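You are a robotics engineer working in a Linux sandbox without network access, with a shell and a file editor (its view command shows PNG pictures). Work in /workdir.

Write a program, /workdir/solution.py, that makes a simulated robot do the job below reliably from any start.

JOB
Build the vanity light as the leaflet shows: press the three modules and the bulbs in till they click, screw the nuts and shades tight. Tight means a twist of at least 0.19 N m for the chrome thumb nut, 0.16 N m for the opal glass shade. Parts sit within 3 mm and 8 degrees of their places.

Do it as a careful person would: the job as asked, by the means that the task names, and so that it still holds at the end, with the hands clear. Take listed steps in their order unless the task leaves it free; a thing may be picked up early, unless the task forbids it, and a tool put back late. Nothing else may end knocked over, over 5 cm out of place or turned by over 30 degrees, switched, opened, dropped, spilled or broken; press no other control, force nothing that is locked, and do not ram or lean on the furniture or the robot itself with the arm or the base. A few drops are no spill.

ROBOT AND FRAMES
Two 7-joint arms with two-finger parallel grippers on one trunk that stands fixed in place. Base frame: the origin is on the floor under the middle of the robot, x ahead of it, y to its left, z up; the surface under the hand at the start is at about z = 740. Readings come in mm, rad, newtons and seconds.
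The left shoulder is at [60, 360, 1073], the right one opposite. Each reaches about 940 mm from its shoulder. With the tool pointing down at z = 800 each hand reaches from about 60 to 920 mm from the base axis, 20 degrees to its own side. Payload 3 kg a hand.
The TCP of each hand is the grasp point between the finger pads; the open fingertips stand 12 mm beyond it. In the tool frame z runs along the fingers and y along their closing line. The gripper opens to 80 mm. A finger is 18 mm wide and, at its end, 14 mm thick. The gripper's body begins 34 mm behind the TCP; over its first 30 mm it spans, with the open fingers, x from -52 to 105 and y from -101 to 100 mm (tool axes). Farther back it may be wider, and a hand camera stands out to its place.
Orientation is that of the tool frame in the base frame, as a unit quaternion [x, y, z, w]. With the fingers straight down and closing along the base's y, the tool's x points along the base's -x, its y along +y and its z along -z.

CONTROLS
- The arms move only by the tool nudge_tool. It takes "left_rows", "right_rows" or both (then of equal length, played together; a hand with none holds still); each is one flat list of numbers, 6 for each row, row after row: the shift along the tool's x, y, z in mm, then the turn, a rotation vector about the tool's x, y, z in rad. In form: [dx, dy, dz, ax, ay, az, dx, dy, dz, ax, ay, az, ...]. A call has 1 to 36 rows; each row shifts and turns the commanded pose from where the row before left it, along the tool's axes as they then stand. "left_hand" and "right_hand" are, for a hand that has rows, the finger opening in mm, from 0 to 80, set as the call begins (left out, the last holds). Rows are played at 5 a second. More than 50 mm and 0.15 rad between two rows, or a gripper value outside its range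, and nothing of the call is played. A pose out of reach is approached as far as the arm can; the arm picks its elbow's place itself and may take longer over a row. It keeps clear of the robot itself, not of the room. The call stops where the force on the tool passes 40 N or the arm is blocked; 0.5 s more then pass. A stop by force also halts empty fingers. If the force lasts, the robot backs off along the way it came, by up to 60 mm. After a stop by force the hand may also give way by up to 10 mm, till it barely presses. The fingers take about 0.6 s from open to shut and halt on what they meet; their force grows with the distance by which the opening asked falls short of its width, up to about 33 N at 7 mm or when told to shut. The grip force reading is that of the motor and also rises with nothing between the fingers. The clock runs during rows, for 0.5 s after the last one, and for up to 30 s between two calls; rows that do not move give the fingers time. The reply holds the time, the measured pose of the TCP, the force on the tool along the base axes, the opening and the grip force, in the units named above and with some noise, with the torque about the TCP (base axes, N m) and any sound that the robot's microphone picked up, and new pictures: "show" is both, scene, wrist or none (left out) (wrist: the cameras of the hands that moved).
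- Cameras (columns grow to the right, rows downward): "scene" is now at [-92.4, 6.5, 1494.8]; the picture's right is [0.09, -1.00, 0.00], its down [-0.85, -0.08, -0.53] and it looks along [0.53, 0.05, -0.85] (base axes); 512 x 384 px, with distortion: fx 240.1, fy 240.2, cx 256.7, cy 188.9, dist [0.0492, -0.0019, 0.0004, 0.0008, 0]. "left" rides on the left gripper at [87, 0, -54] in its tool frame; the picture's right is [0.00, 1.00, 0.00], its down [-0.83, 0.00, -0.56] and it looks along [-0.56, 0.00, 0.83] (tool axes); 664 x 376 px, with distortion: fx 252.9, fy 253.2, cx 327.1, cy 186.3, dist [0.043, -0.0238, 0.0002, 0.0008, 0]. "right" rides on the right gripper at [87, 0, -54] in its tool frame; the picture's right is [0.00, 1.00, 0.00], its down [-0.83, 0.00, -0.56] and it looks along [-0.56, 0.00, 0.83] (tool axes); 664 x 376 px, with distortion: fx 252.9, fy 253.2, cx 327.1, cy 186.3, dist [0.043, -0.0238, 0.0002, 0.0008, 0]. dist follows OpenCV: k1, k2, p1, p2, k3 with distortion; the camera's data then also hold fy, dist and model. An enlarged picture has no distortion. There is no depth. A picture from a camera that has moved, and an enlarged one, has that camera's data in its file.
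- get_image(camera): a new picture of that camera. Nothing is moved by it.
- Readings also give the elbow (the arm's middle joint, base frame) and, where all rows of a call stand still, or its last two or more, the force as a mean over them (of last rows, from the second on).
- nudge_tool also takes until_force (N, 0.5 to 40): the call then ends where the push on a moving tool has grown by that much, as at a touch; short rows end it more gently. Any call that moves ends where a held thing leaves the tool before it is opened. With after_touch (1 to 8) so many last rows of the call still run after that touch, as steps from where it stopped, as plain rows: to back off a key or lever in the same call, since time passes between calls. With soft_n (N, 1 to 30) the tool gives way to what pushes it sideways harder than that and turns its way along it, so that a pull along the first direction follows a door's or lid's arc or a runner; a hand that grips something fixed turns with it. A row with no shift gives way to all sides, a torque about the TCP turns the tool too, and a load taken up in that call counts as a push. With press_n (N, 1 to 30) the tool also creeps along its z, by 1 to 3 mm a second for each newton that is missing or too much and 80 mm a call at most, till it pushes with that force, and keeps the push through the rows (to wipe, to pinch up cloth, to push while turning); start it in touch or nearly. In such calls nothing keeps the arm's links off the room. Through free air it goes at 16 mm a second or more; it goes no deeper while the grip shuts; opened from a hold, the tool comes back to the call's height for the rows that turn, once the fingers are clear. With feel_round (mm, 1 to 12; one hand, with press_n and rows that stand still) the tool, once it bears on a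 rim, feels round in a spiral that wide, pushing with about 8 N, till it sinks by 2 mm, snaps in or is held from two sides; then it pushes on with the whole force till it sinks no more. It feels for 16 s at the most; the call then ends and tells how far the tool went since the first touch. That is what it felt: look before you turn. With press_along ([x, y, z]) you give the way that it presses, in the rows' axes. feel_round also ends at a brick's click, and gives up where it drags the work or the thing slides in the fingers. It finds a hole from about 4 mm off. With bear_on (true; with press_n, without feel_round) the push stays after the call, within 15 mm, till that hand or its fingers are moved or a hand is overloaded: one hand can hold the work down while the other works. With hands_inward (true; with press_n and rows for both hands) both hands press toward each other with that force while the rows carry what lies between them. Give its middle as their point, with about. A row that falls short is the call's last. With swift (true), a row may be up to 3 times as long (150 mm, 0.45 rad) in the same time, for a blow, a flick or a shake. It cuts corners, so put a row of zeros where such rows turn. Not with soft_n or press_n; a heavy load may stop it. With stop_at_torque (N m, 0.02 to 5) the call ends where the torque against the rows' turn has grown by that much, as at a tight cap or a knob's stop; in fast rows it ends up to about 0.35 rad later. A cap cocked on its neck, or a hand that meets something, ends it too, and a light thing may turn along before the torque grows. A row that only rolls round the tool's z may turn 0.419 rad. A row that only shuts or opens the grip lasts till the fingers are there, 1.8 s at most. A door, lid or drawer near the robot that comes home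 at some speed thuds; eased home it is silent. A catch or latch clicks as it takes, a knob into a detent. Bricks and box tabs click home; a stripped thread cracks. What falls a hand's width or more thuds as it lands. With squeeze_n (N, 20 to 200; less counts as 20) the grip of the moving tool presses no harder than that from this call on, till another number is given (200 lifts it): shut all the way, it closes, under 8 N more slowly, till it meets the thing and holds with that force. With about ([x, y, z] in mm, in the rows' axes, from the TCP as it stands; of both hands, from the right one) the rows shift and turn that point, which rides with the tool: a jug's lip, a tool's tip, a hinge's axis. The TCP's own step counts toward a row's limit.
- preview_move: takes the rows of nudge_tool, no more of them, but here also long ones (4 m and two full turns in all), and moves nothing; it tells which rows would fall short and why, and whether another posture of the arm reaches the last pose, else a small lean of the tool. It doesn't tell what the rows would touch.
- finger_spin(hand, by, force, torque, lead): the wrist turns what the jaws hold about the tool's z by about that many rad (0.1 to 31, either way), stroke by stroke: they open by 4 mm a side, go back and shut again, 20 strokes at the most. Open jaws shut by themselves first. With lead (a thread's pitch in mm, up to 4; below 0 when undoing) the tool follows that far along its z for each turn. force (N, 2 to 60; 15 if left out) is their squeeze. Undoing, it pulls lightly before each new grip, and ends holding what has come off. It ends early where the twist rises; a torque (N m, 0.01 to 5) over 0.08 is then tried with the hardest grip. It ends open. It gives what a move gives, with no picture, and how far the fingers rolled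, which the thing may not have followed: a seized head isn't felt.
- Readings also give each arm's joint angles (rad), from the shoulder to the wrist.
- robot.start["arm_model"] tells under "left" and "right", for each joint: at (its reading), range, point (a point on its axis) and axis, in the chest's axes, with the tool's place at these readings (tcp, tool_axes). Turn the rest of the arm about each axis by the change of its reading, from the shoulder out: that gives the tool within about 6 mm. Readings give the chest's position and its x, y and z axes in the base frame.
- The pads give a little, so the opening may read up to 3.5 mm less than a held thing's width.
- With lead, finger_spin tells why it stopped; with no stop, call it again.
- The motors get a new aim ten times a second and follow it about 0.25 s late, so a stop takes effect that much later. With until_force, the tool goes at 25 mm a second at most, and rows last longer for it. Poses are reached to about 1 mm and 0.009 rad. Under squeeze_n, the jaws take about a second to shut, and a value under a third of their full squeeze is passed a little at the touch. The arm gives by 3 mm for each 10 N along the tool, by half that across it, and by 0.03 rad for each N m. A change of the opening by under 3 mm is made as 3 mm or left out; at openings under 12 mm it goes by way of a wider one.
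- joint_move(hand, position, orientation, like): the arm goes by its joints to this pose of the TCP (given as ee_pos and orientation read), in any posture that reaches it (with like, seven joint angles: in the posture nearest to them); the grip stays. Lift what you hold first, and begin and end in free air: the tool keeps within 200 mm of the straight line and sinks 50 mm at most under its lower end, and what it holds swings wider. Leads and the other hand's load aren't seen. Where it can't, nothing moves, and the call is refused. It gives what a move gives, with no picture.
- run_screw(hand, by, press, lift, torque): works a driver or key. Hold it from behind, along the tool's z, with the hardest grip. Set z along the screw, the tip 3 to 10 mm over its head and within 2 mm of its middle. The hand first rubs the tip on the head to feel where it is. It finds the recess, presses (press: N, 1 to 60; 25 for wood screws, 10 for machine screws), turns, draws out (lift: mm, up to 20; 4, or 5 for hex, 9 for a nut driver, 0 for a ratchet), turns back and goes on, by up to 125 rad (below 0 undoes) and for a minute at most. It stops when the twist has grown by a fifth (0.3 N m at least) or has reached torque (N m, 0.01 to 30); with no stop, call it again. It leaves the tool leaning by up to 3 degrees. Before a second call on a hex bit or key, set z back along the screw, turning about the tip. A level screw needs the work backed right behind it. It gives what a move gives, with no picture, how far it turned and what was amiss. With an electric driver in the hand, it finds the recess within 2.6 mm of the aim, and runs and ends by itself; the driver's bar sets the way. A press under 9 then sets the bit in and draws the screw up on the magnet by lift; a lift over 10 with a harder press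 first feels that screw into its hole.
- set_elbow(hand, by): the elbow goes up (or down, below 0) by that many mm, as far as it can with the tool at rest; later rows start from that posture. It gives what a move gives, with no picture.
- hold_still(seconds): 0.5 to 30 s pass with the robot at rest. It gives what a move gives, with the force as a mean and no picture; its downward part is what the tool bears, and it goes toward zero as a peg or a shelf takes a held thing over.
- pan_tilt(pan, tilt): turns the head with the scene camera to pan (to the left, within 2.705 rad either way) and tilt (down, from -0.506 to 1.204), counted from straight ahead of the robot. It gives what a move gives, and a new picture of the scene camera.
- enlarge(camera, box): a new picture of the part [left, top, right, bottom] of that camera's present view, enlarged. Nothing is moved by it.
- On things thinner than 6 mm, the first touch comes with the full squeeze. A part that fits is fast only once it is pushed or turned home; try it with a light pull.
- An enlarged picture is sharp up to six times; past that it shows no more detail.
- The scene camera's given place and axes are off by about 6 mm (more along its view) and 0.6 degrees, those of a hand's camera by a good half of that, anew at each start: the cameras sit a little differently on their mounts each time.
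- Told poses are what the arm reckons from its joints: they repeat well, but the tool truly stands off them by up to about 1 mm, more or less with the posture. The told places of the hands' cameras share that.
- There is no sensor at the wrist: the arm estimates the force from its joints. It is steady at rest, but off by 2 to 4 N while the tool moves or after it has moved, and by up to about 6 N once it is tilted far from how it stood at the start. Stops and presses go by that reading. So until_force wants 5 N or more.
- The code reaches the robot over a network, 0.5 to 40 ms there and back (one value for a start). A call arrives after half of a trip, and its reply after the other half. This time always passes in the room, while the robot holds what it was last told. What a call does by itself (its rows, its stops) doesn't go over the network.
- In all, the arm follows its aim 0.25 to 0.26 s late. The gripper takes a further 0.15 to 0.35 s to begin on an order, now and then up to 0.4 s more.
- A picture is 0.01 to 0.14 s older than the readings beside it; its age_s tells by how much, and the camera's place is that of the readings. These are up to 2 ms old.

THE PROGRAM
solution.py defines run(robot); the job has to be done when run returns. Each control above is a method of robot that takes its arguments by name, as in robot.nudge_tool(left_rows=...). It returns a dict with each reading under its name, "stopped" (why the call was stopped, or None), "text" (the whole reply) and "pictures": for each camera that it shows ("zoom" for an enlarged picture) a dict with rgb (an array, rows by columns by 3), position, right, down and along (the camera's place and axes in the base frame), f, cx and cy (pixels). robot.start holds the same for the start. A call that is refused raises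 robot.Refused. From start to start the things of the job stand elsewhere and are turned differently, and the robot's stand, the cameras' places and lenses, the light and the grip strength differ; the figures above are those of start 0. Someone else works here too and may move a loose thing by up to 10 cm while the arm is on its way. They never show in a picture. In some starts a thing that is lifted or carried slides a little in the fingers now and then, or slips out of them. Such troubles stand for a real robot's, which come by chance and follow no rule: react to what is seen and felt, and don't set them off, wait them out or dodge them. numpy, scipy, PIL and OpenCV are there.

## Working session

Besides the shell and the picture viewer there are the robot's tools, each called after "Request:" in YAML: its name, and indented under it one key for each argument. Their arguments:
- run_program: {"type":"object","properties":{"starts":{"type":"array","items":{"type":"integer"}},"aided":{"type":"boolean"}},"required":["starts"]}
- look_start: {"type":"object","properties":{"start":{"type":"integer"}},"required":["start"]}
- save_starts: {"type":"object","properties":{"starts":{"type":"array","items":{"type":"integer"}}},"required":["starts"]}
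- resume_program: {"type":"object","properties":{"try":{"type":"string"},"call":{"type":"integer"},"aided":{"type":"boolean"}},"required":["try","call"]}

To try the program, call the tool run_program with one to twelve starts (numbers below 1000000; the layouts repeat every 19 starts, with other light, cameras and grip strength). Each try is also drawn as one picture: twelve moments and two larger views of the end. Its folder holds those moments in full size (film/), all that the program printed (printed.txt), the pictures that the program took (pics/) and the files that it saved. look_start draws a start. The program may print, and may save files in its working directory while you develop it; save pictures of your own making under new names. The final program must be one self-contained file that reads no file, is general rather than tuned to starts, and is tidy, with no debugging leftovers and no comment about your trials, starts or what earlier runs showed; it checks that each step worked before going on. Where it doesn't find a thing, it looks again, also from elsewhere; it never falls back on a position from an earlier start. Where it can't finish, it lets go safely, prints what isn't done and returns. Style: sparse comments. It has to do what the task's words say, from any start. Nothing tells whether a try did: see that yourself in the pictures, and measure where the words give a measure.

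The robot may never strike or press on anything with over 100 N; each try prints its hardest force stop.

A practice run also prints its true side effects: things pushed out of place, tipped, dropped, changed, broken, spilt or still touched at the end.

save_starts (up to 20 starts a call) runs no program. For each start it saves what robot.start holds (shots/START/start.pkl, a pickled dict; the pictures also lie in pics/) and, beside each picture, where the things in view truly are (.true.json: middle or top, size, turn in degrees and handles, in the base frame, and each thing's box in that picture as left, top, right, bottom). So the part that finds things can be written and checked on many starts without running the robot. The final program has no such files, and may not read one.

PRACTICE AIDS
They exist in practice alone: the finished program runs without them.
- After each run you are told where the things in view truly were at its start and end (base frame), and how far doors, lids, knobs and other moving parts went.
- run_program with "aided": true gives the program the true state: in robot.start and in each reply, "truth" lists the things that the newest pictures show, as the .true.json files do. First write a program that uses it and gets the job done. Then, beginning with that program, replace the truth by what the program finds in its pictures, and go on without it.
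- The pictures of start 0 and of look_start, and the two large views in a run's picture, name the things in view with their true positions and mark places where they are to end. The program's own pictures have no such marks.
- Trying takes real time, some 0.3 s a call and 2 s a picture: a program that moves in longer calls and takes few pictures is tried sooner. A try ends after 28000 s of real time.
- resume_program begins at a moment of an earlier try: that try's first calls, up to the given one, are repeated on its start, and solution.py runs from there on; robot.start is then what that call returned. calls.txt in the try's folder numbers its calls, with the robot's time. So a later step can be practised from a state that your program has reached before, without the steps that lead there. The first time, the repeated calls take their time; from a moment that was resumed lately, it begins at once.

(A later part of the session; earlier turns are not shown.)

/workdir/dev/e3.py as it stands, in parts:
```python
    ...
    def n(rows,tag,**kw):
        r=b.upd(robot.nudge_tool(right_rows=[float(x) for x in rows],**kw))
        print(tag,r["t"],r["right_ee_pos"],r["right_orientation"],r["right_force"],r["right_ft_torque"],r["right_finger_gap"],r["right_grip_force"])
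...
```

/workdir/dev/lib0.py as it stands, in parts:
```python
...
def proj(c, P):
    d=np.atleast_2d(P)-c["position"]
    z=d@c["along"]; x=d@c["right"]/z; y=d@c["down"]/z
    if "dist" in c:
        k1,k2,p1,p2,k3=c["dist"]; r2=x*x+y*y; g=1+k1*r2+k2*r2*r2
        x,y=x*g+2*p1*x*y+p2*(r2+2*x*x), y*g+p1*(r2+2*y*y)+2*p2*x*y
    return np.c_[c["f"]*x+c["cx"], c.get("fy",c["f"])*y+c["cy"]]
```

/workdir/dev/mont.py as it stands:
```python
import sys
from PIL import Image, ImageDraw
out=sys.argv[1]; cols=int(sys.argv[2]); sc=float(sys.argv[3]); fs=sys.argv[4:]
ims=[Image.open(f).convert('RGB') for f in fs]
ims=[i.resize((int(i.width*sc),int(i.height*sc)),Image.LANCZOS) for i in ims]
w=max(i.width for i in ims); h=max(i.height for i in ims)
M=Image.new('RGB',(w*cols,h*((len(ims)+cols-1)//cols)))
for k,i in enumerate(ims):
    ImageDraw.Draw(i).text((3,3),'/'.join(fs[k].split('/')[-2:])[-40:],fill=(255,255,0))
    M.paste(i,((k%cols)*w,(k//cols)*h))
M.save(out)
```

View /tmp/m.png

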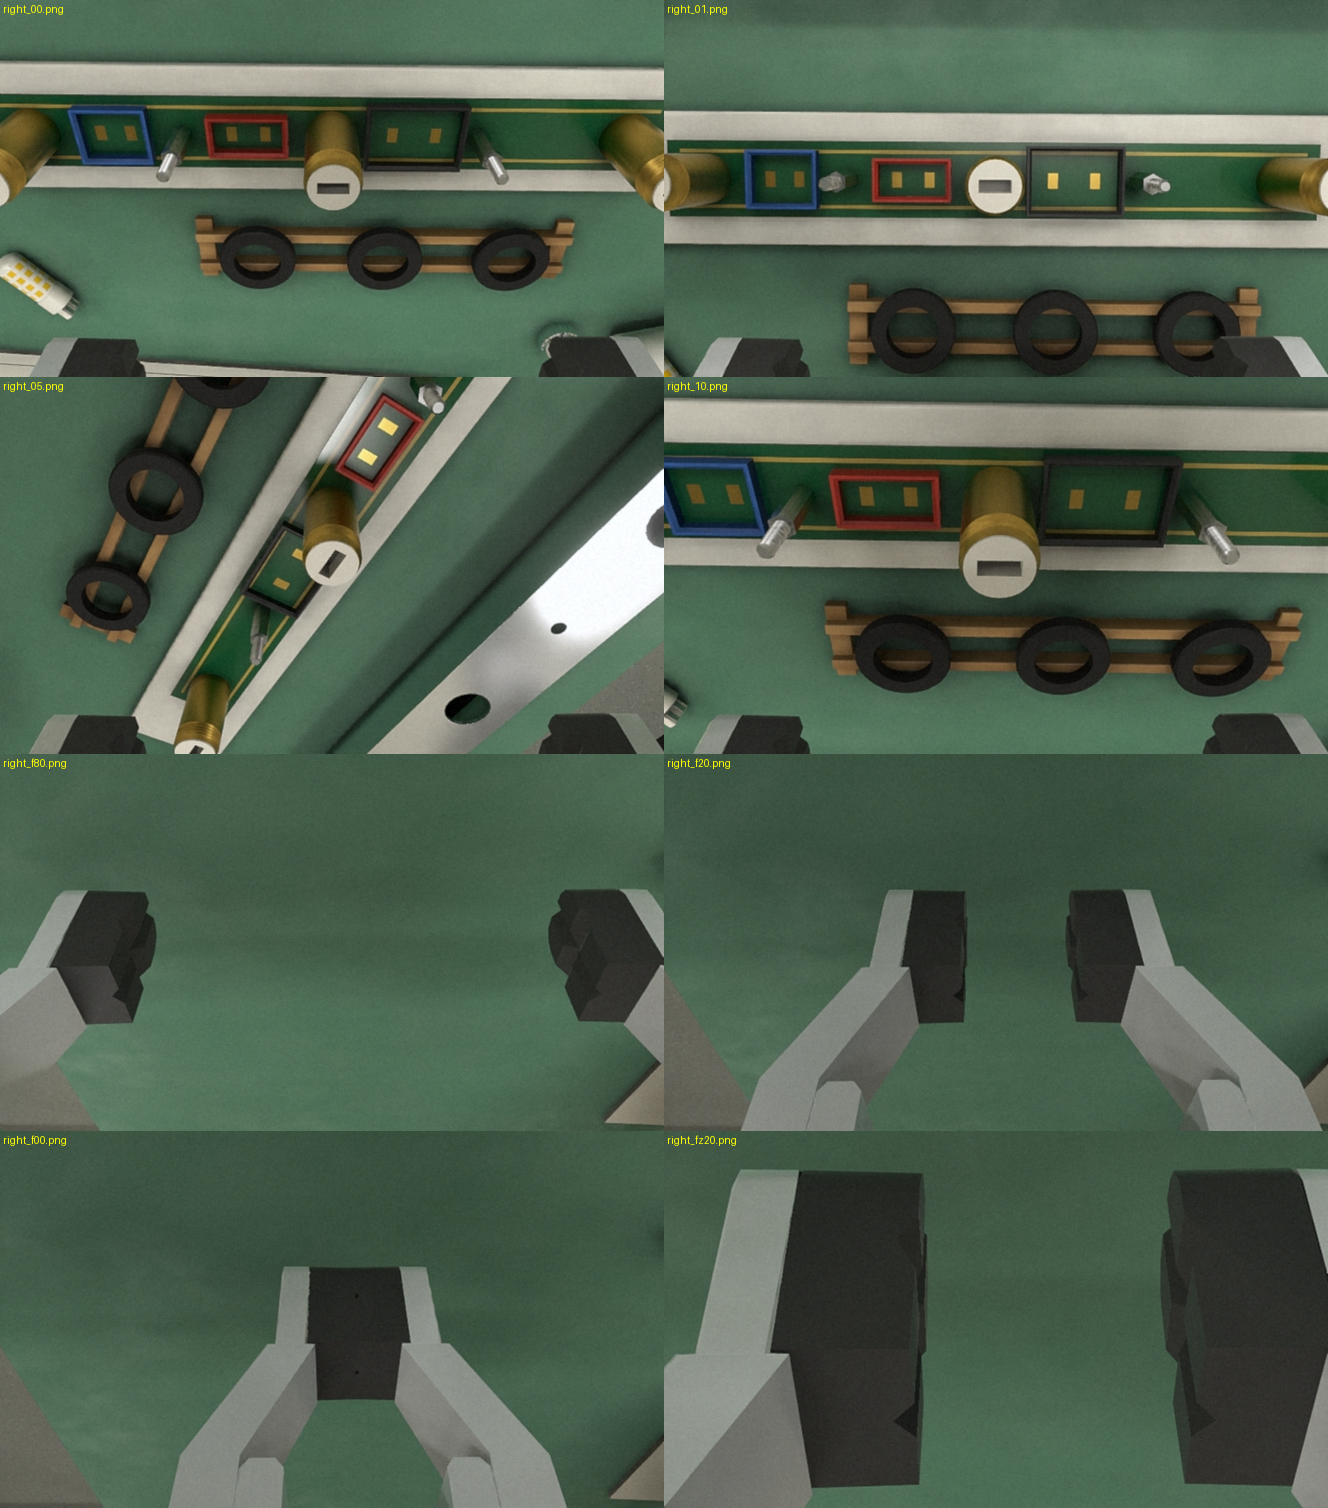

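```bash
cd /workdir/dev; cat > m1.py <<'EOF'
import pickle, numpy as np, cv2, glob
from scipy.optimize import least_squares
from scipy.spatial.transform import Rotation as Rot
from lib0 import proj
np.set_printoptions(precision=3,suppress=True,linewidth=150)
def cam(p,c):
    A=np.c_[p['right'],p['down'],p['along']]
    U,_,V=np.linalg.svd(A); A=U@V
    B=A@Rot.from_rotvec(c[3:6]).as_matrix()
    return dict(position=p['position']+A@c[:3],right=B[:,0],down=B[:,1],along=B[:,2],f=p['f'],cx=p['cx'],cy=p['cy'])
def back(c,uv,z):
    d=np.outer((uv[:,0]-c['cx'])/c['f'],c['right'])+np.outer((uv[:,1]-c['cy'])/c['f'],c['down'])+c['along']
    return c['position']+d*((z-c['position'][2])/d[:,2])[:,None]
def edges(img,uv,n,r,sign=-1):
    s=np.arange(-r-1,r+1.01,0.5)
    X=(uv[:,:1]+n[:,:1]*s).astype(np.float32); Y=(uv[:,1:]+n[:,1:]*s).astype(np.float32)
    v=cv2.remap(img,X,Y,cv2.INTER_CUBIC,borderMode=cv2.BORDER_REPLICATE)
    g=sign*(v[:,2:]-v[:,:-2]); k=np.argmax(g[:,1:-1],1)+1; i=np.arange(len(k))
    a,b,c=g[i,k-1],g[i,k],g[i,k+1]
    off=s[1:-1][k]+0.25*(a-c)/np.minimum(a-2*b+c,-1e-6)
    ok=(X.min(1)>1)&(X.max(1)<img.shape[1]-2)&(Y.min(1)>1)&(Y.max(1)<img.shape[0]-2)
    return off,b*ok
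if __name__=="__main__":
  for h in ('right','left'):
    ps=[pickle.load(open(f,'rb')) for f in sorted(glob.glob(f'../runs/006_start0/{h}_[01]*.pkl'))]
    obs=[]
    for k,p in enumerate(ps):
        c=cam(p,np.zeros(6)); w=cv2.GaussianBlur(p['rgb'].min(2).astype(np.float32),(0,0),0.7)
        for j in (-1,0,1):
            C=np.array([560+j*2.2,26+j*125,797.]); 
            u=proj(c,C)[0]
            if not(30<u[0]<634 and 30<u[1]<330): continue
            th=np.linspace(0,2*np.pi,60,endpoint=False); ring=np.c_[np.cos(th),np.sin(th),0*th]
            # coarse search
            best=None
            for dx in np.arange(-8,8.1,1):
              for dy in np.arange(-8,8.1,1):
                a=proj(c,C+[dx,dy,0]+ring*9.5).astype(np.float32); b=proj(c,C+[dx,dy,0]+ring*13).astype(np.float32)
                s=np.mean(cv2.remap(w,a[None,:,0],a[None,:,1],1)-cv2.remap(w,b[None,:,0],b[None,:,1],1))
                if best is None or s>best[0]: best=(s,dx,dy)
            C=C+[best[1],best[2],0]
            uv=proj(c,C+ring*11); n=proj(c,C+ring*11.1)-uv; n/=np.linalg.norm(n,axis=1)[:,None]
            off,g=edges(w,uv,n,4); ok=g>8
            obs.append((k,j,(uv+n*off[:,None])[ok]))
    def res(x):
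        out=[]
        for k,j,uv in obs:
            c=cam(ps[k],np.r_[x[:3],x[3:6]/100]); P=back(c,uv,797)
            out.append(np.hypot(P[:,0]-x[6]-j*x[8],P[:,1]-x[7]-j*x[9])-x[10])
        return np.concatenate(out)
    s=least_squares(res,np.r_[np.zeros(6),560,26,2,125,11],loss='cauchy',f_scale=0.15)
    print(h,s.x,np.median(abs(s.fun)))
    np.save(h+'_cal0.npy',s.x)
    for k,j,uv in obs:
        c=cam(ps[k],np.r_[s.x[:3],s.x[3:6]/100]); P=back(c,uv,797)
        t=least_squares(lambda y:np.hypot(P[:,0]-y[0],P[:,1]-y[1])-y[2],[s.x[6]+j*s.x[8],s.x[7]+j*s.x[9],11],loss='cauchy',f_scale=0.1)
        print(k,j,len(uv),t.x-[s.x[6]+j*s.x[8],s.x[7]+j*s.x[9],0],np.median(abs(t.fun)).round(3))
EOF
python3 m1.py
```

```text
right [ -5.196   2.335   2.666  -0.003   0.804   0.249 559.84   25.635   1.881 119.456  11.488] 0.13317810320546286
0 -1 2 [ 4.315 -1.311  9.956] 0.0
0 0 60 [ 0.073 -0.027 11.54 ] 0.082
0 1 22 [ 8.56  -7.796 18.98 ] 0.171
1 -1 17 [ -1.284 -11.159  11.509] 0.088
1 0 60 [ 0.154  0.013 11.446] 0.029
1 1 13 [-1.859  6.12  10.895] 0.127
2 -1 4 [ 3.216 -9.512 14.14 ] 0.002
2 0 60 [-0.17   0.1   11.593] 0.125
2 1 13 [ 40584.976 -52264.524  66182.996] 0.027
3 -1 25 [ 2.225  0.636 13.508] 0.316
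3 0 60 [-0.008 -0.035 11.512] 0.068
3 1 25 [ 4.756 -3.082 16.406] 0.276
4 0 60 [-0.197  0.07  11.438] 0.057
5 0 57 [ 0.087  0.064 11.416] 0.049
6 0 60 [-0.048 -0.086 11.448] 0.033
7 0 53 [-0.322 -0.031 11.439] 0.063
8 0 51 [-0.102  0.23  11.508] 0.042
9 0 60 [ 0.29  -0.038 11.448] 0.034
10 0 60 [ 0.054 -0.162 11.467] 0.085
left [ -2.423   4.011   5.491   0.131  -0.237   0.097 561.114  25.434   2.19  118.853  11.324] 0.12236435482089991
0 -1 20 [ 8.345  6.105 17.751] 0.236
0 0 60 [-0.151 -0.026 11.358] 0.075
0 1 23 [-0.827 -4.191  9.315] 0.25
1 -1 14 [-205.494  -46.53   218.684] 0.023
1 0 60 [ 0.233  0.118 11.296] 0.025
1 1 17 [-1.22   9.166 11.482] 0.153
2 -1 6 [ 2.628 -9.619 13.692] 0.094
2 0 60 [-0.014  0.066 11.417] 0.1
2 1 13 [ 36782.871 -46951.446  59654.804] 0.022
3 -1 26 [ 7.771  2.914 18.341] 0.243
3 0 60 [-0.137 -0.004 11.407] 0.07
3 1 24 [ 5.482 -3.202 16.702] 0.235
4 0 60 [ 0.037 -0.047 11.338] 0.07
5 0 60 [ 0.262 -0.029 11.315] 0.044
6 0 60 [-0.11   0.143 11.319] 0.036
7 -1 17 [-615855.999 -880350.006 1074368.1  ] 2.96
7 0 60 [-0.036 -0.025 11.281] 0.054
8 -1 17 [-10.964  -2.62   11.113] 0.331
8 0 60 [-0.037 -0.038 11.281] 0.058
9 -1 15 [-11.762  -1.04   10.302] 0.416
9 0 60 [-0.035 -0.029 11.285] 0.062
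10 0 60 [-0.027 -0.063 11.323] 0.082
```

```bash
cd /workdir/dev; sed -i 's/26+j\*125/26+j*130/; s/560,26,2,125,11/560,26,2,130,11/; s/ring\*11)/ring*11.5)/; s/ring\*11.1/ring*11.6/; s/30<u\[0\]<634/15<u[0]<649/' m1.py; python3 m1.py
cat > m2.py <<'EOF'
from m1 import *
h='right'
x=np.load(h+'_cal0.npy')
ps=[pickle.load(open(f,'rb')) for f in sorted(glob.glob(f'../runs/006_start0/{h}_[01]*.pkl'))]
e=np.array([x[8],x[9],0]); e/=np.linalg.norm(e); g=np.cross([0,0,1],e)
import sys
ims=[]
for k,z in [(1,752),(10,752),(0,752)]:
    c=cam(ps[k],np.r_[x[:3],x[3:6]/100])
    U,V=np.meshgrid(np.arange(-120,80,1/7),np.arange(-40,40,1/7))
    P=np.array([x[6],x[7],z])+U.reshape(-1,1)*e+V.reshape(-1,1)*-g
    uv=proj(c,P).astype(np.float32).reshape(*U.shape,2)
    im=cv2.remap(ps[k]['rgb'],uv[...,0],uv[...,1],cv2.INTER_CUBIC)
    for u in range(-120,80,10):
        cv2.line(im,((u+120)*7,270),((u+120)*7,290),(255,255,0),1); cv2.putText(im,str(u),((u+120)*7-10,130),0,0.4,(255,0,255))
    for v in range(-40,40,10):
        cv2.line(im,(0,(v+40)*7),(1400,(v+40)*7),(255,255,0),1)
    ims.append(im[110:450])
cv2.imwrite('/tmp/m.png',np.vstack(ims)[:,:,::-1])
EOF
python3 m2.py
```

```text
right [ -5.1     2.359   2.758   0.003   0.768  -0.003 559.831  25.636   0.416 131.261  11.484] 0.1342500122313961
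0 -1 2 [ 1.625 10.487  9.196] 0.0
0 0 60 [ 0.065 -0.003 11.534] 0.073
0 1 2 [-7.33   0.316  7.989] 0.0
1 -1 21 [-2.433  0.73  11.505] 0.304
1 0 60 [ 0.16   0.016 11.437] 0.027
1 1 17 [-0.107  0.183 11.71 ] 0.187
2 -1 10 [ 1.525  2.118 14.96 ] 0.158
2 0 60 [-0.159  0.047 11.586] 0.117
2 1 7 [-2.424  1.64  10.932] 0.129
3 -1 25 [ 3.575 13.256 15.891] 0.493
3 0 60 [-0.027 -0.054 11.511] 0.073
3 1 25 [  6.666 -15.173  17.194] 0.296
4 0 60 [-0.209  0.076 11.436] 0.054
5 0 58 [ 0.089  0.056 11.421] 0.055
6 0 60 [-0.049 -0.092 11.443] 0.034
7 0 55 [-0.298 -0.025 11.437] 0.075
8 0 51 [-0.092  0.212 11.501] 0.06
9 0 60 [ 0.308 -0.041 11.441] 0.027
10 0 60 [ 0.072 -0.132 11.451] 0.076
left [ -2.399   4.026   4.724   0.122  -0.239  -0.202 561.101  25.441   2.434 128.228  11.368] 0.11198616167486897
0 -1 2 [2.979 4.624 6.229] 0.0
0 0 60 [-0.125 -0.014 11.398] 0.069
0 1 1 [3.272 1.53  7.389] 0.0
1 -1 17 [-0.477 -3.117 11.663] 0.308
1 0 60 [ 0.252  0.131 11.336] 0.023
1 1 15 [-182.965   37.977  195.997] 0.051
2 -1 8 [ 4.268 -4.484 11.376] 0.135
2 0 60 [-0.064  0.019 11.454] 0.102
2 1 10 [-0.289  2.105 13.66 ] 1.695
3 -1 22 [ 7.342  9.549 17.265] 0.407
3 0 60 [-0.096 -0.007 11.444] 0.063
3 1 24 [  6.786 -13.332  18.745] 0.202
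4 0 60 [ 0.052 -0.028 11.376] 0.067
5 0 60 [ 0.262 -0.028 11.357] 0.044
6 0 60 [-0.114  0.143 11.359] 0.038
7 -1 16 [-10.07    6.707  11.421] 0.438
7 0 60 [-0.035 -0.033 11.321] 0.055
8 -1 16 [-10.201   7.837  11.336] 0.345
8 0 60 [-0.035 -0.042 11.323] 0.057
9 -1 15 [-9.729  7.237 11.698] 0.275
9 0 60 [-0.032 -0.034 11.327] 0.063
10 0 60 [-0.009 -0.049 11.374] 0.078
```

View /tmp/m.png

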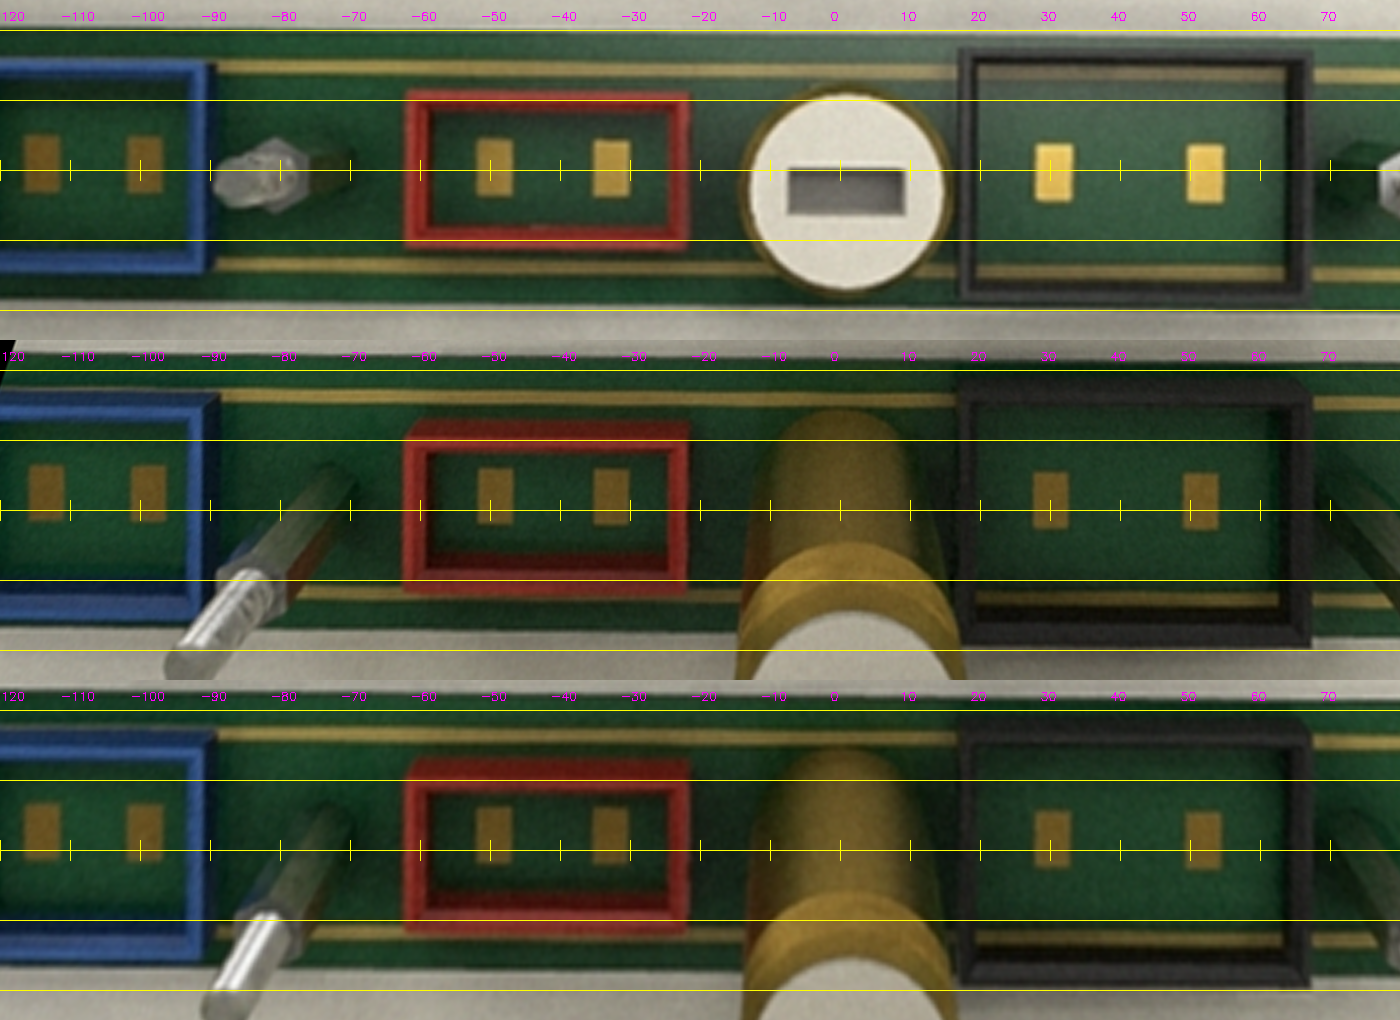

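```bash
cd /workdir/dev; sed -i 's/26+j\*130/26+j*140/; s/560,26,2,130,11/560,26,2,140,11/; s/15<u\[0\]<649/-10<u[0]<674/' m1.py; python3 m1.py | awk '$3>20 || /^[rl]/'
```

```text
right [ -5.099   2.338   1.477  -0.013   0.751   0.224 559.825  25.644   2.07  149.983  11.556] 0.12573169570128417
0 0 60 [ 0.087 -0.008 11.604] 0.071
1 0 60 [ 0.172  0.007 11.505] 0.027
2 -1 26 [-0.24  -0.379 11.89 ] 0.067
2 0 60 [-0.264  0.076 11.645] 0.116
3 -1 56 [-0.067 -0.073 11.606] 0.09
3 0 60 [ 0.014 -0.085 11.56 ] 0.075
3 1 43 [-0.097  0.334 11.733] 0.107
4 0 60 [-0.194  0.077 11.505] 0.053
5 0 58 [ 0.092  0.054 11.488] 0.053
6 0 60 [-0.047 -0.087 11.511] 0.035
7 0 55 [-0.29  -0.047 11.504] 0.072
8 0 51 [-0.086  0.192 11.572] 0.062
9 0 60 [ 0.309 -0.055 11.508] 0.028
10 0 60 [ 0.087 -0.123 11.548] 0.08
left [ -2.401   4.007   4.608   0.112  -0.242  -0.1   561.106  25.443  -6.157 146.125  11.375] 0.10837581108604688
0 0 60 [-0.125 -0.018 11.405] 0.07
1 0 60 [ 0.252  0.126 11.342] 0.023
2 -1 26 [-8.224 -3.27  11.389] 0.052
2 0 60 [-0.068  0.034 11.458] 0.099
3 -1 57 [-8.335 -3.336 11.465] 0.072
3 0 60 [-0.084 -0.015 11.449] 0.062
4 0 60 [ 0.053 -0.03  11.382] 0.068
5 0 60 [ 0.26  -0.029 11.364] 0.043
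6 0 60 [-0.116  0.145 11.365] 0.038
7 0 60 [-0.038 -0.031 11.328] 0.055
8 0 60 [-0.038 -0.041 11.329] 0.057
9 0 60 [-0.035 -0.033 11.333] 0.063
10 0 60 [-0.016 -0.05  11.383] 0.078
```

```bash
cd /workdir/dev; cat > lib1.py <<'EOF'
import numpy as np, cv2, math, pickle
from scipy.spatial.transform import Rotation as Rot
from PIL import Image
np.set_printoptions(precision=2,suppress=True,linewidth=150)
rad=math.radians
def rz(a): return Rot.from_rotvec([0,0,a]).as_matrix()
def rv(v): return Rot.from_rotvec(v).as_matrix()
def logr(R): return Rot.from_matrix(R).as_rotvec()
DOWN = np.diag([-1.,1,-1])
def down(yaw=0., tilt=0.):
    return rz(rad(yaw)) @ DOWN @ rv([0,-rad(tilt),0])
class Arm:
    def __init__(s,robot,h):
        s.r=robot; s.h=h; s.last=dict(robot.start); s.sync()
    def pose(s):
        return np.array(s.last[s.h+"_ee_pos"],float), Rot.from_quat(s.last[s.h+"_orientation"]).as_matrix()
    def sync(s): s.p,s.R=s.pose()
    def rep(s,tag,r):
        s.last.update(r); p,R=s.pose()
        extra={k:v for k,v in r.items() if not k.startswith(("left_","right_","chest","head","left joints","right joints")) and k not in("t","text","pictures","stopped","truth")}
        print(s.h[0],tag,"t",r["t"],p,"e",p-s.p,np.round(logr(s.R.T@R)*1000),"F",r[s.h+"_force"],"T",r[s.h+"_ft_torque"],"gap",r[s.h+"_finger_gap"],r[s.h+"_grip_force"],r["stopped"] or "",extra or "")
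    def go(s,p,R=None,step=40.,turn=0.14,grip=None,rest=0,tag="go",**kw):
        if R is None: R=s.R
        p=np.array(p,float); w=logr(s.R.T@R)
        n=max(1,math.ceil(np.linalg.norm(p-s.p)/step),math.ceil(np.linalg.norm(w)/turn))
        rows=[]; Q=s.R
        for i in range(n):
            rows.append(np.r_[Q.T@(p-s.p)/n,w/n]); Q=Q@rv(w/n)
        rows+=[np.zeros(6)]*rest
        while rows:
            a={s.h+"_rows":[float(x) for r in rows[:36] for x in r]}
            if grip is not None: a[s.h+"_hand"]=grip
            r=s.r.nudge_tool(**a,**kw); rows=rows[36:]
            if r["stopped"]: break
        s.p,s.R=p,R
        s.rep(tag,r)
        if r["stopped"] or "press_n" in kw or "soft_n" in kw: s.sync()
        return r
    def by(s,d,**kw): return s.go(s.p+np.array(d,float),**kw)
    def grip(s,g,**kw): return s.go(s.p,grip=g,tag="grip",**kw)
    def zoom(s,P,half,name):
        p,R=s.pose(); C=p+R@[87,0,-54.]; d=R.T@(np.array(P)-C)
        z=d@[-.563,0,.8266]; u=327+253*d[1]/z; v=186+253*(d@[-.8266,0,-.563])/z
        w=min(330,max(56,half*253/z)); hh=w*376/664
        u=np.clip(u,w,664-w); v=np.clip(v,hh,376-hh)
        r=s.r.enlarge(camera=s.h,box=[float(x) for x in (u-w,v-hh,u+w,v+hh)]); q=r["pictures"]["zoom"]
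        q["pose"]=(p,R); Image.fromarray(q["rgb"]).save(name+".png"); pickle.dump(q,open(name+".pkl","wb"))
        if "truth" in r: print("  truth",[(t["name"],t["centre"],t["yaw"],t["tilt"]) for t in (r["truth"]["things"] if isinstance(r["truth"],dict) else r["truth"]) if np.linalg.norm(np.array(t["centre"])-P)<45])
        return q
B0=np.array([559.83,25.64,0]); E=np.array([2.07,149.98,0]); E/=np.linalg.norm(E); BY=math.degrees(math.atan2(E[1],E[0]))
def at(u,z): return B0+E*u+[0,0,z]
EOF
cat > e4.py <<'EOF'
def run(robot):
    L=Arm(robot,"left"); A=Arm(robot,"right")
    L.go([450,400,1000],down())
    def module(P,yaw,u,byaw,w,name):
        A.go([P[0],P[1],860],down(yaw),grip=w+16)
        A.go([P[0],P[1],765],down(yaw),step=20,rest=2)
        A.grip(0,rest=4)
        A.by([0,0,80],step=20,rest=2)
        A.zoom(A.p+[0,0,-15],40,name+"_held")
        A.go(at(u,845),down(byaw),rest=3)
        A.go(at(u,790),step=10,rest=3)
        A.zoom(at(u,760),45,name+"_over")
        A.go(at(u,780),step=3,rest=3)
        A.go(at(u,760),step=2,until_force=6)
        A.zoom(at(u,760),45,name+"_touch")
        A.go(A.p,press_n=15,rest=6)
        A.go(A.p,press_n=28,rest=8)
        A.zoom(at(u,760),45,name+"_press")
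        A.grip(w+12,rest=3)
        A.go(at(u,860),step=20)
        A.zoom(at(u,760),45,name+"_after")
    module([442,-165],85,42,BY,30,"dim")
    module([538,-276],62,-108,BY,24,"term")
    # bulb hand-over: tab points to +y
    A.go([466,-254,860],down(-89),grip=34)
    A.go([466,-248,754.5],step=20,rest=2)
    A.zoom([466,-254,748],40,"bulb_pre")
    A.grip(0,rest=4)
    A.by([0,0,120],step=20,rest=2)
    A.zoom(A.p+[0,10,-6],30,"bulb_held")
    A.go([450,-100,950],down(0))
    H=np.array([450,0,960.]); R1=down(90,-45); R2=down(-90,-45)
    A.go(H,R1,rest=2)
    G=H+R1@[-24,0,6]
    L.go(G-R2[:,2]*100,R2,grip=34)
    L.go(G-R2[:,2]*40,R2,step=20,rest=2)
    L.zoom(H,50,"ho_L0")
    print(robot.preview_move(left_rows=[0,0,40,0,0,0])["text"])
    L.go(G,R2,step=8,rest=2)
    L.zoom(H,50,"ho_L1")
    r=robot.enlarge(camera="scene",box=[210,70,350,175]); Image.fromarray(r["pictures"]["zoom"]["rgb"]).save("ho_scene.png")
    L.grip(0,rest=5)
    A.grip(34,rest=4)
    A.by(-R1[:,2]*60,step=15)
    L.zoom(H,35,"ho_L2")
    A.go([450,-300,1000],down(0))
    L.go([500,100,900],down(0),rest=2)
    L.zoom(L.p+[0,0,-20],25,"ho_L3")
EOF
cat lib1.py e4.py > ../solution.py
```

```text
(no output)
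```

Request:
run_program:
  starts: [0]
  aided: true

```text
start 0: the program ran to its end; ended at 88 s after 57 calls; force stops 1, the hardest at 40 N; side effects: none; picture: runs/007_start0/film.png
truly, at the start (base frame, mm): lamp base middle [560.0, 26.0, 768.0], turned -91.0 degrees; chrome cover middle [426.0, 91.0, 755.0], turned -91.0 degrees; black seal ring middle [641.0, 132.0, 753.0], turned -91.0 degrees; black seal ring middle [640.0, 58.0, 753.0], turned -91.0 degrees; black seal ring middle [638.0, -16.0, 753.0], turned -91.0 degrees; black dimmer module middle [442.0, -165.0, 750.0], turned -95.0 degrees; red fuse carrier middle [394.0, -324.0, 748.0], turned -104.0 degrees; blue terminal block middle [538.0, -276.0, 749.0], turned 62.0 degrees; chrome thumb nut middle [347.0, -54.0, 748.0], turned 173.0 degrees; chrome thumb nut middle [720.0, 184.0, 748.0], turned 110.0 degrees; capsule bulb middle [466.0, -254.0, 748.0], turned -89.0 degrees; capsule bulb middle [670.0, -326.0, 748.0], turned 73.0 degrees; capsule bulb middle [665.0, -155.0, 748.0], turned -144.0 degrees; opal glass shade middle [719.0, 265.0, 767.0], turned 107.0 degrees; opal glass shade middle [521.0, 462.0, 767.0], turned 107.0 degrees; opal glass shade middle [531.0, 311.0, 767.0], turned -83.0 degrees
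truly, at the end (base frame, mm): lamp base middle [560.0, 26.0, 768.0], turned -91.0 degrees; chrome cover middle [426.0, 91.0, 755.0], turned -91.0 degrees; black seal ring middle [641.0, 132.0, 753.0], turned -91.0 degrees; black seal ring middle [640.0, 58.0, 753.0], turned -91.0 degrees; black seal ring middle [638.0, -16.0, 753.0], turned -91.0 degrees; black dimmer module middle [561.0, 68.0, 758.0], turned -91.0 degrees; red fuse carrier middle [394.0, -324.0, 748.0], turned -104.0 degrees; blue terminal block middle [559.0, -83.0, 758.0], turned 91.0 degrees; chrome thumb nut middle [347.0, -54.0, 748.0], turned 173.0 degrees; chrome thumb nut middle [720.0, 184.0, 748.0], turned 110.0 degrees; capsule bulb middle [427.0, -246.0, 748.0], turned 5.0 degrees; capsule bulb middle [670.0, -326.0, 748.0], turned 73.0 degrees; capsule bulb middle [665.0, -155.0, 748.0], turned -144.0 degrees; opal glass shade middle [719.0, 265.0, 767.0], turned 107.0 degrees; opal glass shade middle [521.0, 462.0, 767.0], turned 107.0 degrees; opal glass shade middle [531.0, 311.0, 767.0], turned -83.0 degrees
0.11, 0.05, 0.01] gap 15.2 33.4  {'stops so far': '1, the hardest at 40 N'}
r go t 62.4 [ 465.7 -249.6  872.8] e [-0.5 -0.6  0.5] [-0.  0.  1.] F [2.0, 0.6, -1.0] T [-0.09, 0.16, -0.11] gap 15.2 32.9  {'stops so far': '1, the hardest at 40 N'}
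  truth [('capsule bulb', [466.0, -255.0, 868.0], -128.0, 91)]
r go t 65.6 [ 450.3 -100.   949.8] e [ 0.3  0.  -0.2] [-4. -2.  6.] F [0.8, -0.2, -0.4] T [0.0, 0.16, -0.02] gap 15.2 32.7  {'stops so far': '1, the hardest at 40 N'}
r go t 69.2 [450.3  -0.1 960.2] e [ 0.3 -0.1  0.2] [-3.  1.  0.] F [0.6, 1.3, -1.2] T [-0.01, 0.14, -0.15] gap 15.2 32.8  {'stops so far': '1, the hardest at 40 N'}
l go t 70.4 [ 449.5  315.8 1001.3] e [ -0.5  373.78  -8.2 ] [  501.  -503. -1214.] F [0.8, -0.2, -0.6] T [-0.09, 0.01, -0.01] gap 34.4 0.1  {'left hand out of reach, approached as far as the arm can': 'row 3 (row 3: the arm would meet the other arm; short by 22.0 mm and 0.087 rad)', 'stops so far': '1, the hardest at 40 N'}
l go t 72.1 [443.9 323.7 941.6] e [ -6.1  339.26 -25.47] [  502.  -502. -1216.] F [0.3, -0.6, 0.1] T [0.01, -0.05, 0.01] gap 34.4 0.1  {'stops so far': '1, the hardest at 40 N'}
  truth [('capsule bulb', [451.0, 1.0, 954.0], 88.0, 136)]
every row is in reach
l go t 74.2 [440.2 328.6 902.7] e [ -9.8  315.87 -36.09] [  502.  -502. -1216.] F [0.0, -0.1, -0.5] T [0.05, -0.11, 0.05] gap 34.4 0.1  {'stops so far': '1, the hardest at 40 N'}
  truth [('capsule bulb', [451.0, 1.0, 954.0], 88.0, 136)]
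l grip t 76.6 [440.2 328.6 902.7] e [ -9.8  315.87 -36.09] [  502.  -502. -1216.] F [-0.1, -0.1, -0.6] T [0.04, -0.11, 0.04] gap 0.0 23.7  {'stops so far': '1, the hardest at 40 N'}
r grip t 78.5 [450.2  -0.2 960.2] e [ 0.2 -0.2  0.2] [-3. -2.  0.] F [0.7, 2.7, -1.1] T [-0.11, 0.18, -0.1] gap 34.4 0.2  {'heard': 'thud', 'stops so far': '1, the hardest at 40 N'}
r go t 80.7 [450.   34.1 994.1] e [ 0.   -8.33 -8.33] [-3. -2.  0.] F [0.2, 2.1, -0.4] T [-0.05, 0.13, -0.12] gap 34.4 0.1  {'right hand out of reach, approached as far as the arm can': 'row 5 (row 5: the arm would meet the other arm; short by 12.0 mm and 0.0 rad)', 'stops so far': '1, the hardest at 40 N'}
  truth []
r go t 84.0 [ 449.1 -309.4  992. ] e [-0.9 -9.4 -8. ] [-2.  4.  0.] F [0.3, 0.5, 0.7] T [-0.14, 0.16, -0.06] gap 34.4 0.0  {'stops so far': '1, the hardest at 40 N'}
l go t 87.5 [412.4 396.2 824.1] e [-87.6 296.2 -75.9] [  502.  -502. -1209.] F [-1.4, -1.4, 0.9] T [-0.17, 0.02, -0.12] gap 0.0 23.5  {'stops so far': '1, the hardest at 40 N'}
  truth []
```

```bash
cd /workdir/runs/007_start0; head -36 printed.txt | sed "s/{'stops so far[^}]*}//" | cut -c1-230; python3 ../../dev/mont.py /tmp/m.png 3 0.7 dim_held.png dim_over.png dim_touch.png dim_after.png term_over.png term_after.png bulb_pre.png bulb_held.png ho_scene.png
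```

```text
l go t 1.5 [449.4 400.  999.8] e [-0.6  0.  -0.2] [ 2. -4.  0.] F [-1.4, 1.2, -0.8] T [-0.22, -0.12, -0.07] gap 80.0 0.0  
r go t 4.2 [ 441.3 -164.6  860.6] e [-0.7  0.4  0.6] [ 4. -4. -1.] F [0.3, -0.4, 0.6] T [-0.12, 0.08, 0.12] gap 45.9 0.0  
r go t 6.1 [ 441.3 -165.   765.3] e [-0.7  0.   0.3] [-0. -3. -1.] F [0.7, -0.1, -0.5] T [-0.08, 0.12, 0.02] gap 45.9 0.0  
r grip t 8.1 [ 441.2 -165.   765.2] e [-0.8  0.   0.2] [-0. -3. -1.] F [0.6, 0.0, -0.6] T [-0.08, 0.12, 0.02] gap 29.1 33.0  
r go t 9.8 [ 441.2 -165.2  845.6] e [-0.8 -0.2  0.6] [-0. -3. -1.] F [1.5, 0.7, -1.6] T [-0.01, 0.18, 0.05] gap 29.1 33.5  
  truth [('black dimmer module', [442.0, -165.0, 830.0], -95.0, 0)]
r go t 12.4 [559.9  68.  844.8] e [-0.51  0.36 -0.2 ] [1. 1. 0.] F [0.1, 0.7, 0.5] T [-0.12, 0.08, -0.01] gap 29.1 32.9  
r go t 14.7 [559.5  67.5 790.5] e [-0.91 -0.14  0.5 ] [1. 1. 0.] F [1.6, 0.4, -0.3] T [-0.17, 0.23, 0.08] gap 29.1 32.9  
  truth [('lamp base', [560.0, 26.0, 768.0], -91.0, 0), ('black dimmer module', [560.0, 68.0, 775.0], -91.0, 0)]
r go t 16.8 [559.5  67.5 780.3] e [-0.91 -0.14  0.3 ] [1. 1. 0.] F [0.5, 0.3, 0.5] T [-0.16, 0.21, -0.04] gap 29.1 32.9  
r go t 18.3 [560.3  68.1 773.9] e [-0.11  0.46 13.9 ] [0. 0. 0.] F [1.4, 0.6, 0.1] T [-0.13, 0.16, 0.04] gap 29.1 32.3 stopped in row 5 (right hand): the force on the tool changed by as much as was asked; the commanded pose now li
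  truth [('lamp base', [560.0, 26.0, 768.0], -91.0, 0), ('black dimmer module', [560.0, 68.0, 759.0], -91.0, 0)]
r go t 20.4 [561.   68.4 773.7] e [ 0.7  0.3 -0.2] [ 1. -1.  0.] F [-1.9, -2.6, 15.0] T [-0.21, 0.26, 0.03] gap 29.1 32.7  
r go t 22.7 [560.8  68.1 772.7] e [-0.2 -0.3 -1. ] [-1. -1.  0.] F [-7.5, -9.7, 28.3] T [-0.18, 0.39, 0.04] gap 29.1 32.6  {'heard': 'snap'}
  truth [('lamp base', [560.0, 26.0, 768.0], -91.0, 0), ('black dimmer module', [561.0, 68.0, 758.0], -91.0, 0)]
r grip t 25.2 [560.8  68.  772.7] e [ 0.  -0.1  0. ] [0. 0. 0.] F [0.7, -0.7, 0.1] T [-0.07, 0.14, 0.04] gap 42.2 0.1  
r go t 26.7 [559.6  67.5 846.6] e [ -0.81  -0.14 -13.4 ] [-1. -1.  0.] F [0.6, 0.8, -0.9] T [-0.1, 0.18, -0.08] gap 42.2 0.2  
  truth [('lamp base', [560.0, 26.0, 768.0], -91.0, 0), ('black dimmer module', [561.0, 68.0, 758.0], -91.0, 0)]
r go t 29.2 [ 537.7 -276.7  848.1] e [ -0.3  -0.7 -11.9] [ 2.  1. -5.] F [0.9, 1.2, 0.5] T [-0.21, 0.16, 0.09] gap 39.1 0.1  
r go t 31.1 [ 537.2 -276.3  752.6] e [ -0.8  -0.3 -12.4] [-0.  4.  3.] F [0.6, 0.0, 0.0] T [-0.14, 0.05, -0.1] gap 39.1 0.0  
r grip t 33.0 [ 537.2 -276.3  752.7] e [ -0.8  -0.3 -12.3] [-0.  4.  3.] F [0.8, -0.1, 0.0] T [-0.14, 0.08, -0.09] gap 23.6 33.1  
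r go t 34.7 [ 537.7 -276.3  832.4] e [ -0.3  -0.3 -12.6] [-0.  4.  3.] F [1.0, -0.3, -1.5] T [-0.07, 0.17, 0.06] gap 23.6 32.8  
  truth [('blue terminal block', [538.0, -276.0, 830.0], 62.0, 0)]
r go t 37.0 [557.3 -82.3 832.4] e [ -1.04   0.05 -12.6 ] [1. 1. 2.] F [0.3, 0.6, -1.4] T [-0.08, 0.02, -0.01] gap 23.6 32.9  
r go t 39.3 [557.1 -82.8 776.9] e [ -1.24  -0.45 -13.1 ] [1. 4. 2.] F [0.9, 0.5, 0.5] T [-0.15, 0.2, 0.11] gap 23.6 33.4  
  truth [('blue terminal block', [558.0, -82.0, 774.0], 89.0, 0)]
r go t 41.4 [557.3 -82.7 767. ] e [ -1.04  -0.35 -13.  ] [1. 4. 2.] F [1.0, -0.8, -0.5] T [0.04, 0.18, 0.06] gap 23.6 33.0  
r go t 42.6 [557.5 -82.5 765.7] e [-0.84 -0.15  5.7 ] [1. 1. 2.] F [0.2, -1.1, 0.0] T [0.08, 0.11, 0.02] gap 23.6 33.4 stopped in row 3 (right hand): the force on the tool changed by as much as was asked; the commanded pose now li
  truth [('blue terminal block', [558.0, -82.0, 763.0], 89.0, 0)]
r go t 44.7 [557.5 -82.4 765.6] e [ 0.   0.1 -0.1] [-1.  1. -1.] F [-4.9, -3.9, 13.9] T [0.07, 0.26, 0.07] gap 23.6 33.0  
r go t 47.0 [557.6 -82.4 765.6] e [0.1 0.  0. ] [-0. -3. -0.] F [-9.9, -7.0, 27.9] T [0.02, 0.35, 0.07] gap 23.6 32.6  
  truth [('blue terminal block', [558.0, -82.0, 763.0], 89.0, 0)]
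r grip t 49.5 [557.7 -82.5 765.7] e [ 0.1 -0.1  0.1] [0. 3. 3.] F [0.6, 0.5, -1.5] T [-0.12, 0.09, 0.04] gap 35.6 0.1  
r go t 51.0 [558.4 -82.4 848.4] e [  0.06  -0.05 -11.6 ] [0. 3. 3.] F [-0.9, 1.2, -0.1] T [-0.33, -0.07, -0.04] gap 35.6 0.0  
  truth [('blue terminal block', [559.0, -83.0, 758.0], 91.0, 0)]
r go t 56.3 [ 465.9 -254.4  848.7] e [ -0.1  -0.4 -11.3] [3. 0. 6.] F [0.6, -0.4, 0.1] T [0.03, 0.09, -0.05] gap 35.6 0.0  
```

View /tmp/m.png

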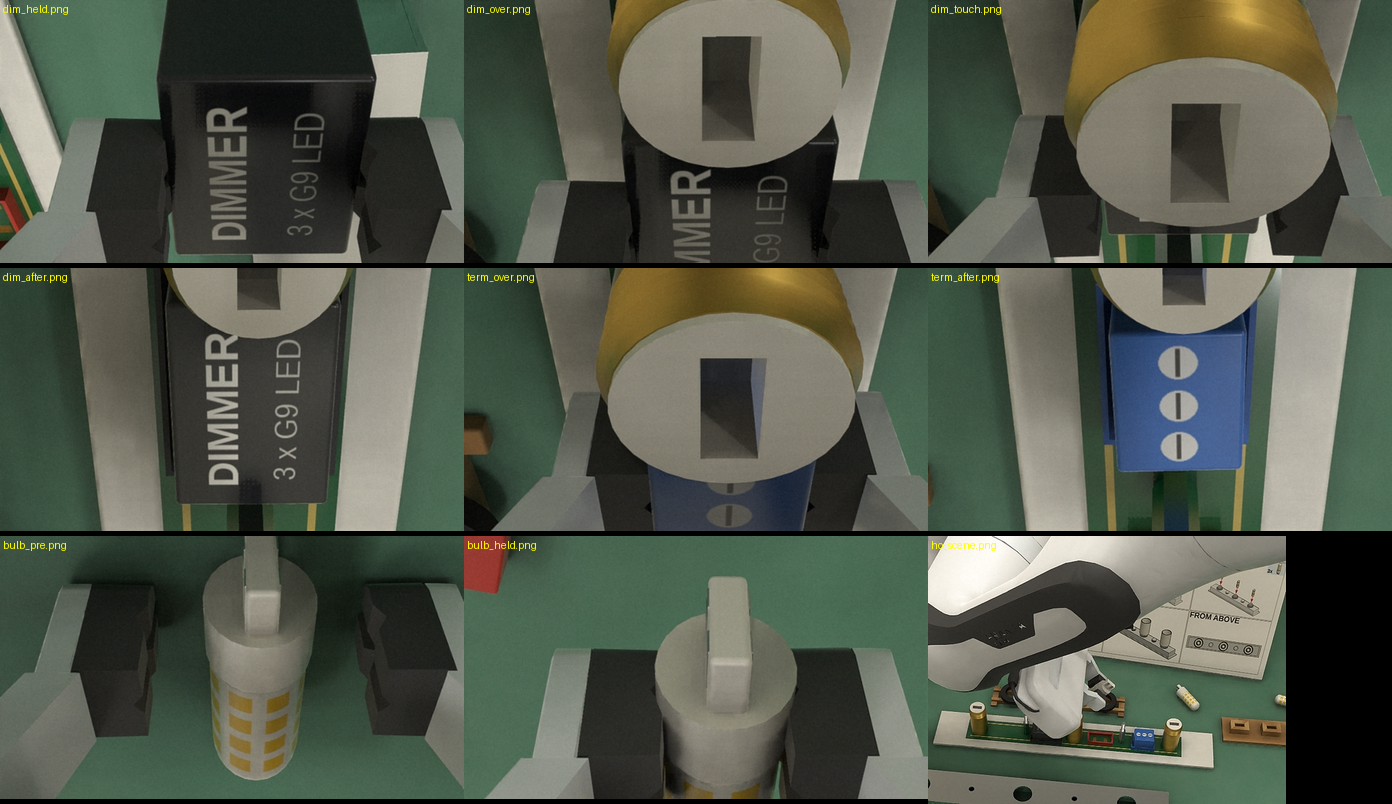

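```bash
cd /workdir/runs/007_start0; grep -o "stopped in.*" printed.txt; sed -n 37,40p printed.txt | cut -c1-400
```

```text
stopped in row 5 (right hand): the force on the tool changed by as much as was asked; the commanded pose now lies on the row's line, as far along as the tool got {'stopped in row 5 (right hand)': "the force on the tool changed by as much as was asked; the commanded pose now lies on the row's line, as far along as the tool got"}
stopped in row 3 (right hand): the force on the tool changed by as much as was asked; the commanded pose now lies on the row's line, as far along as the tool got {'stopped in row 3 (right hand)': "the force on the tool changed by as much as was asked; the commanded pose now lies on the row's line, as far along as the tool got"}
stopped in row 7 (right hand): the force on the tool passed its limit at 40 N (the readings are from after the stop); the commanded pose is now the measured one {'stops so far': '1, the hardest at 40 N', 'stopped in row 7 (right hand)': 'the force on the tool passed its limit at 40 N (the readings are from after the stop); the commanded pose is now the measured one'}
r go t 58.2 [ 466.2 -249.   752.3] e [ 0.2 -1.  -2.2] [3. 0. 0.] F [0.7, -0.3, 0.3] T [-0.11, 0.06, 0.01] gap 35.6 0.0 stopped in row 7 (right hand): the force on the tool passed its limit at 40 N (the readings are from after the stop); the commanded pose is now the measured one {'stops so far': '1, the hardest at 40 N', 'stopped in row 7 (right hand)': 'the force on the tool passed its limit at 4
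  truth [('capsule bulb', [466.0, -254.0, 748.0], -89.0, 91)]
r grip t 60.3 [ 466.3 -249.1  752.2] e [ 0.1 -0.1 -0.1] [-0.  0.  1.] F [0.5, -0.3, 0.5] T [-0.11, 0.05, 0.01] gap 15.2 33.4  {'stops so far': '1, the hardest at 40 N'}
r go t 62.4 [ 465.7 -249.6  872.8] e [-0.5 -0.6  0.5] [-0.  0.  1.] F [2.0, 0.6, -1.0] T [-0.09, 0.16, -0.11] gap 15.2 32.9  {'stops so far': '1, the hardest at 40 N'}
```

```bash
cd /workdir/dev; cat > e5.py <<'EOF'
def run(robot):
    L=Arm(robot,"left"); A=Arm(robot,"right")
    L.go([450,400,1000],down())
    def tx(r): print("    ",[l for l in r["text"].split("\n") if not l.startswith(("left","right","chest","head","t:"))])
    A.go([450,-400,800],down(),grip=0,rest=2)
    A.go([450,-400,760],step=10,rest=2)
    tx(A.go([450,-400,740],step=2,until_force=6,tag="touch"))
    A.go(A.p,rest=2,tag="still")
    A.by([0,0,20],step=20,rest=2,tag="up20")
    A.go([450,-400,760],step=10,rest=2); A.sync()
    tx(A.go([450,-400,740],step=2,until_force=6,tag="touch"))
    tx(A.go(A.p,press_n=20,rest=8,tag="press20"))
    A.go(A.p,rest=2,tag="still")
    for i in range(5): A.by([0,0,2],tag="up2")
    A.by([0,0,20],step=20,rest=2,tag="up20")
    A.sync()
    A.go([450,-400,760],step=10,rest=2); A.sync()
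    tx(A.go([450,-400,740],step=2,until_force=6,tag="touch"))
    tx(A.by([0,0,-6],step=1,rest=2,tag="plain6"))
    A.go(A.p,rest=2,tag="still")
    A.by([0,0,30],step=20,rest=2,tag="up30")
    A.sync()
    # bulb hand-over: tab points to +y
    A.go([466,-254,860],down(-89),grip=34,rest=2)
    A.go([466,-248,754.5],step=20,rest=2)
    A.grip(0,rest=4)
    A.by([0,0,120],step=20,rest=2)
    A.zoom(A.p+[0,10,-6],30,"bulb_held")
    A.go([450,-100,950],down(0))
    H=np.array([450,0,960.]); R1=down(90,45); R2=down(-90,45)
    A.go(H,R1,rest=2)
    G=H+R1@[-24,0,6]
    L.go(G-R2[:,2]*100,R2,grip=34)
    L.go(G-R2[:,2]*40,R2,step=20,rest=2)
    L.zoom(H,50,"ho_L0")
    print(robot.preview_move(left_rows=[0,0,40,0,0,0])["text"])
    L.go(G,R2,step=8,rest=2)
    L.zoom(H,50,"ho_L1")
    r=robot.enlarge(camera="scene",box=[210,70,350,175]); Image.fromarray(r["pictures"]["zoom"]["rgb"]).save("ho_scene.png")
    L.grip(0,rest=5)
    A.grip(34,rest=4)
    A.by(-R1[:,2]*60,step=15)
    L.zoom(H,35,"ho_L2")
    A.go([450,-300,1000],down(0))
    L.go([500,100,900],down(0),rest=2)
    L.zoom(L.p+[0,0,-20],25,"ho_L3")
EOF
cat lib1.py e5.py > ../solution.py
```

```text
(no output)
```

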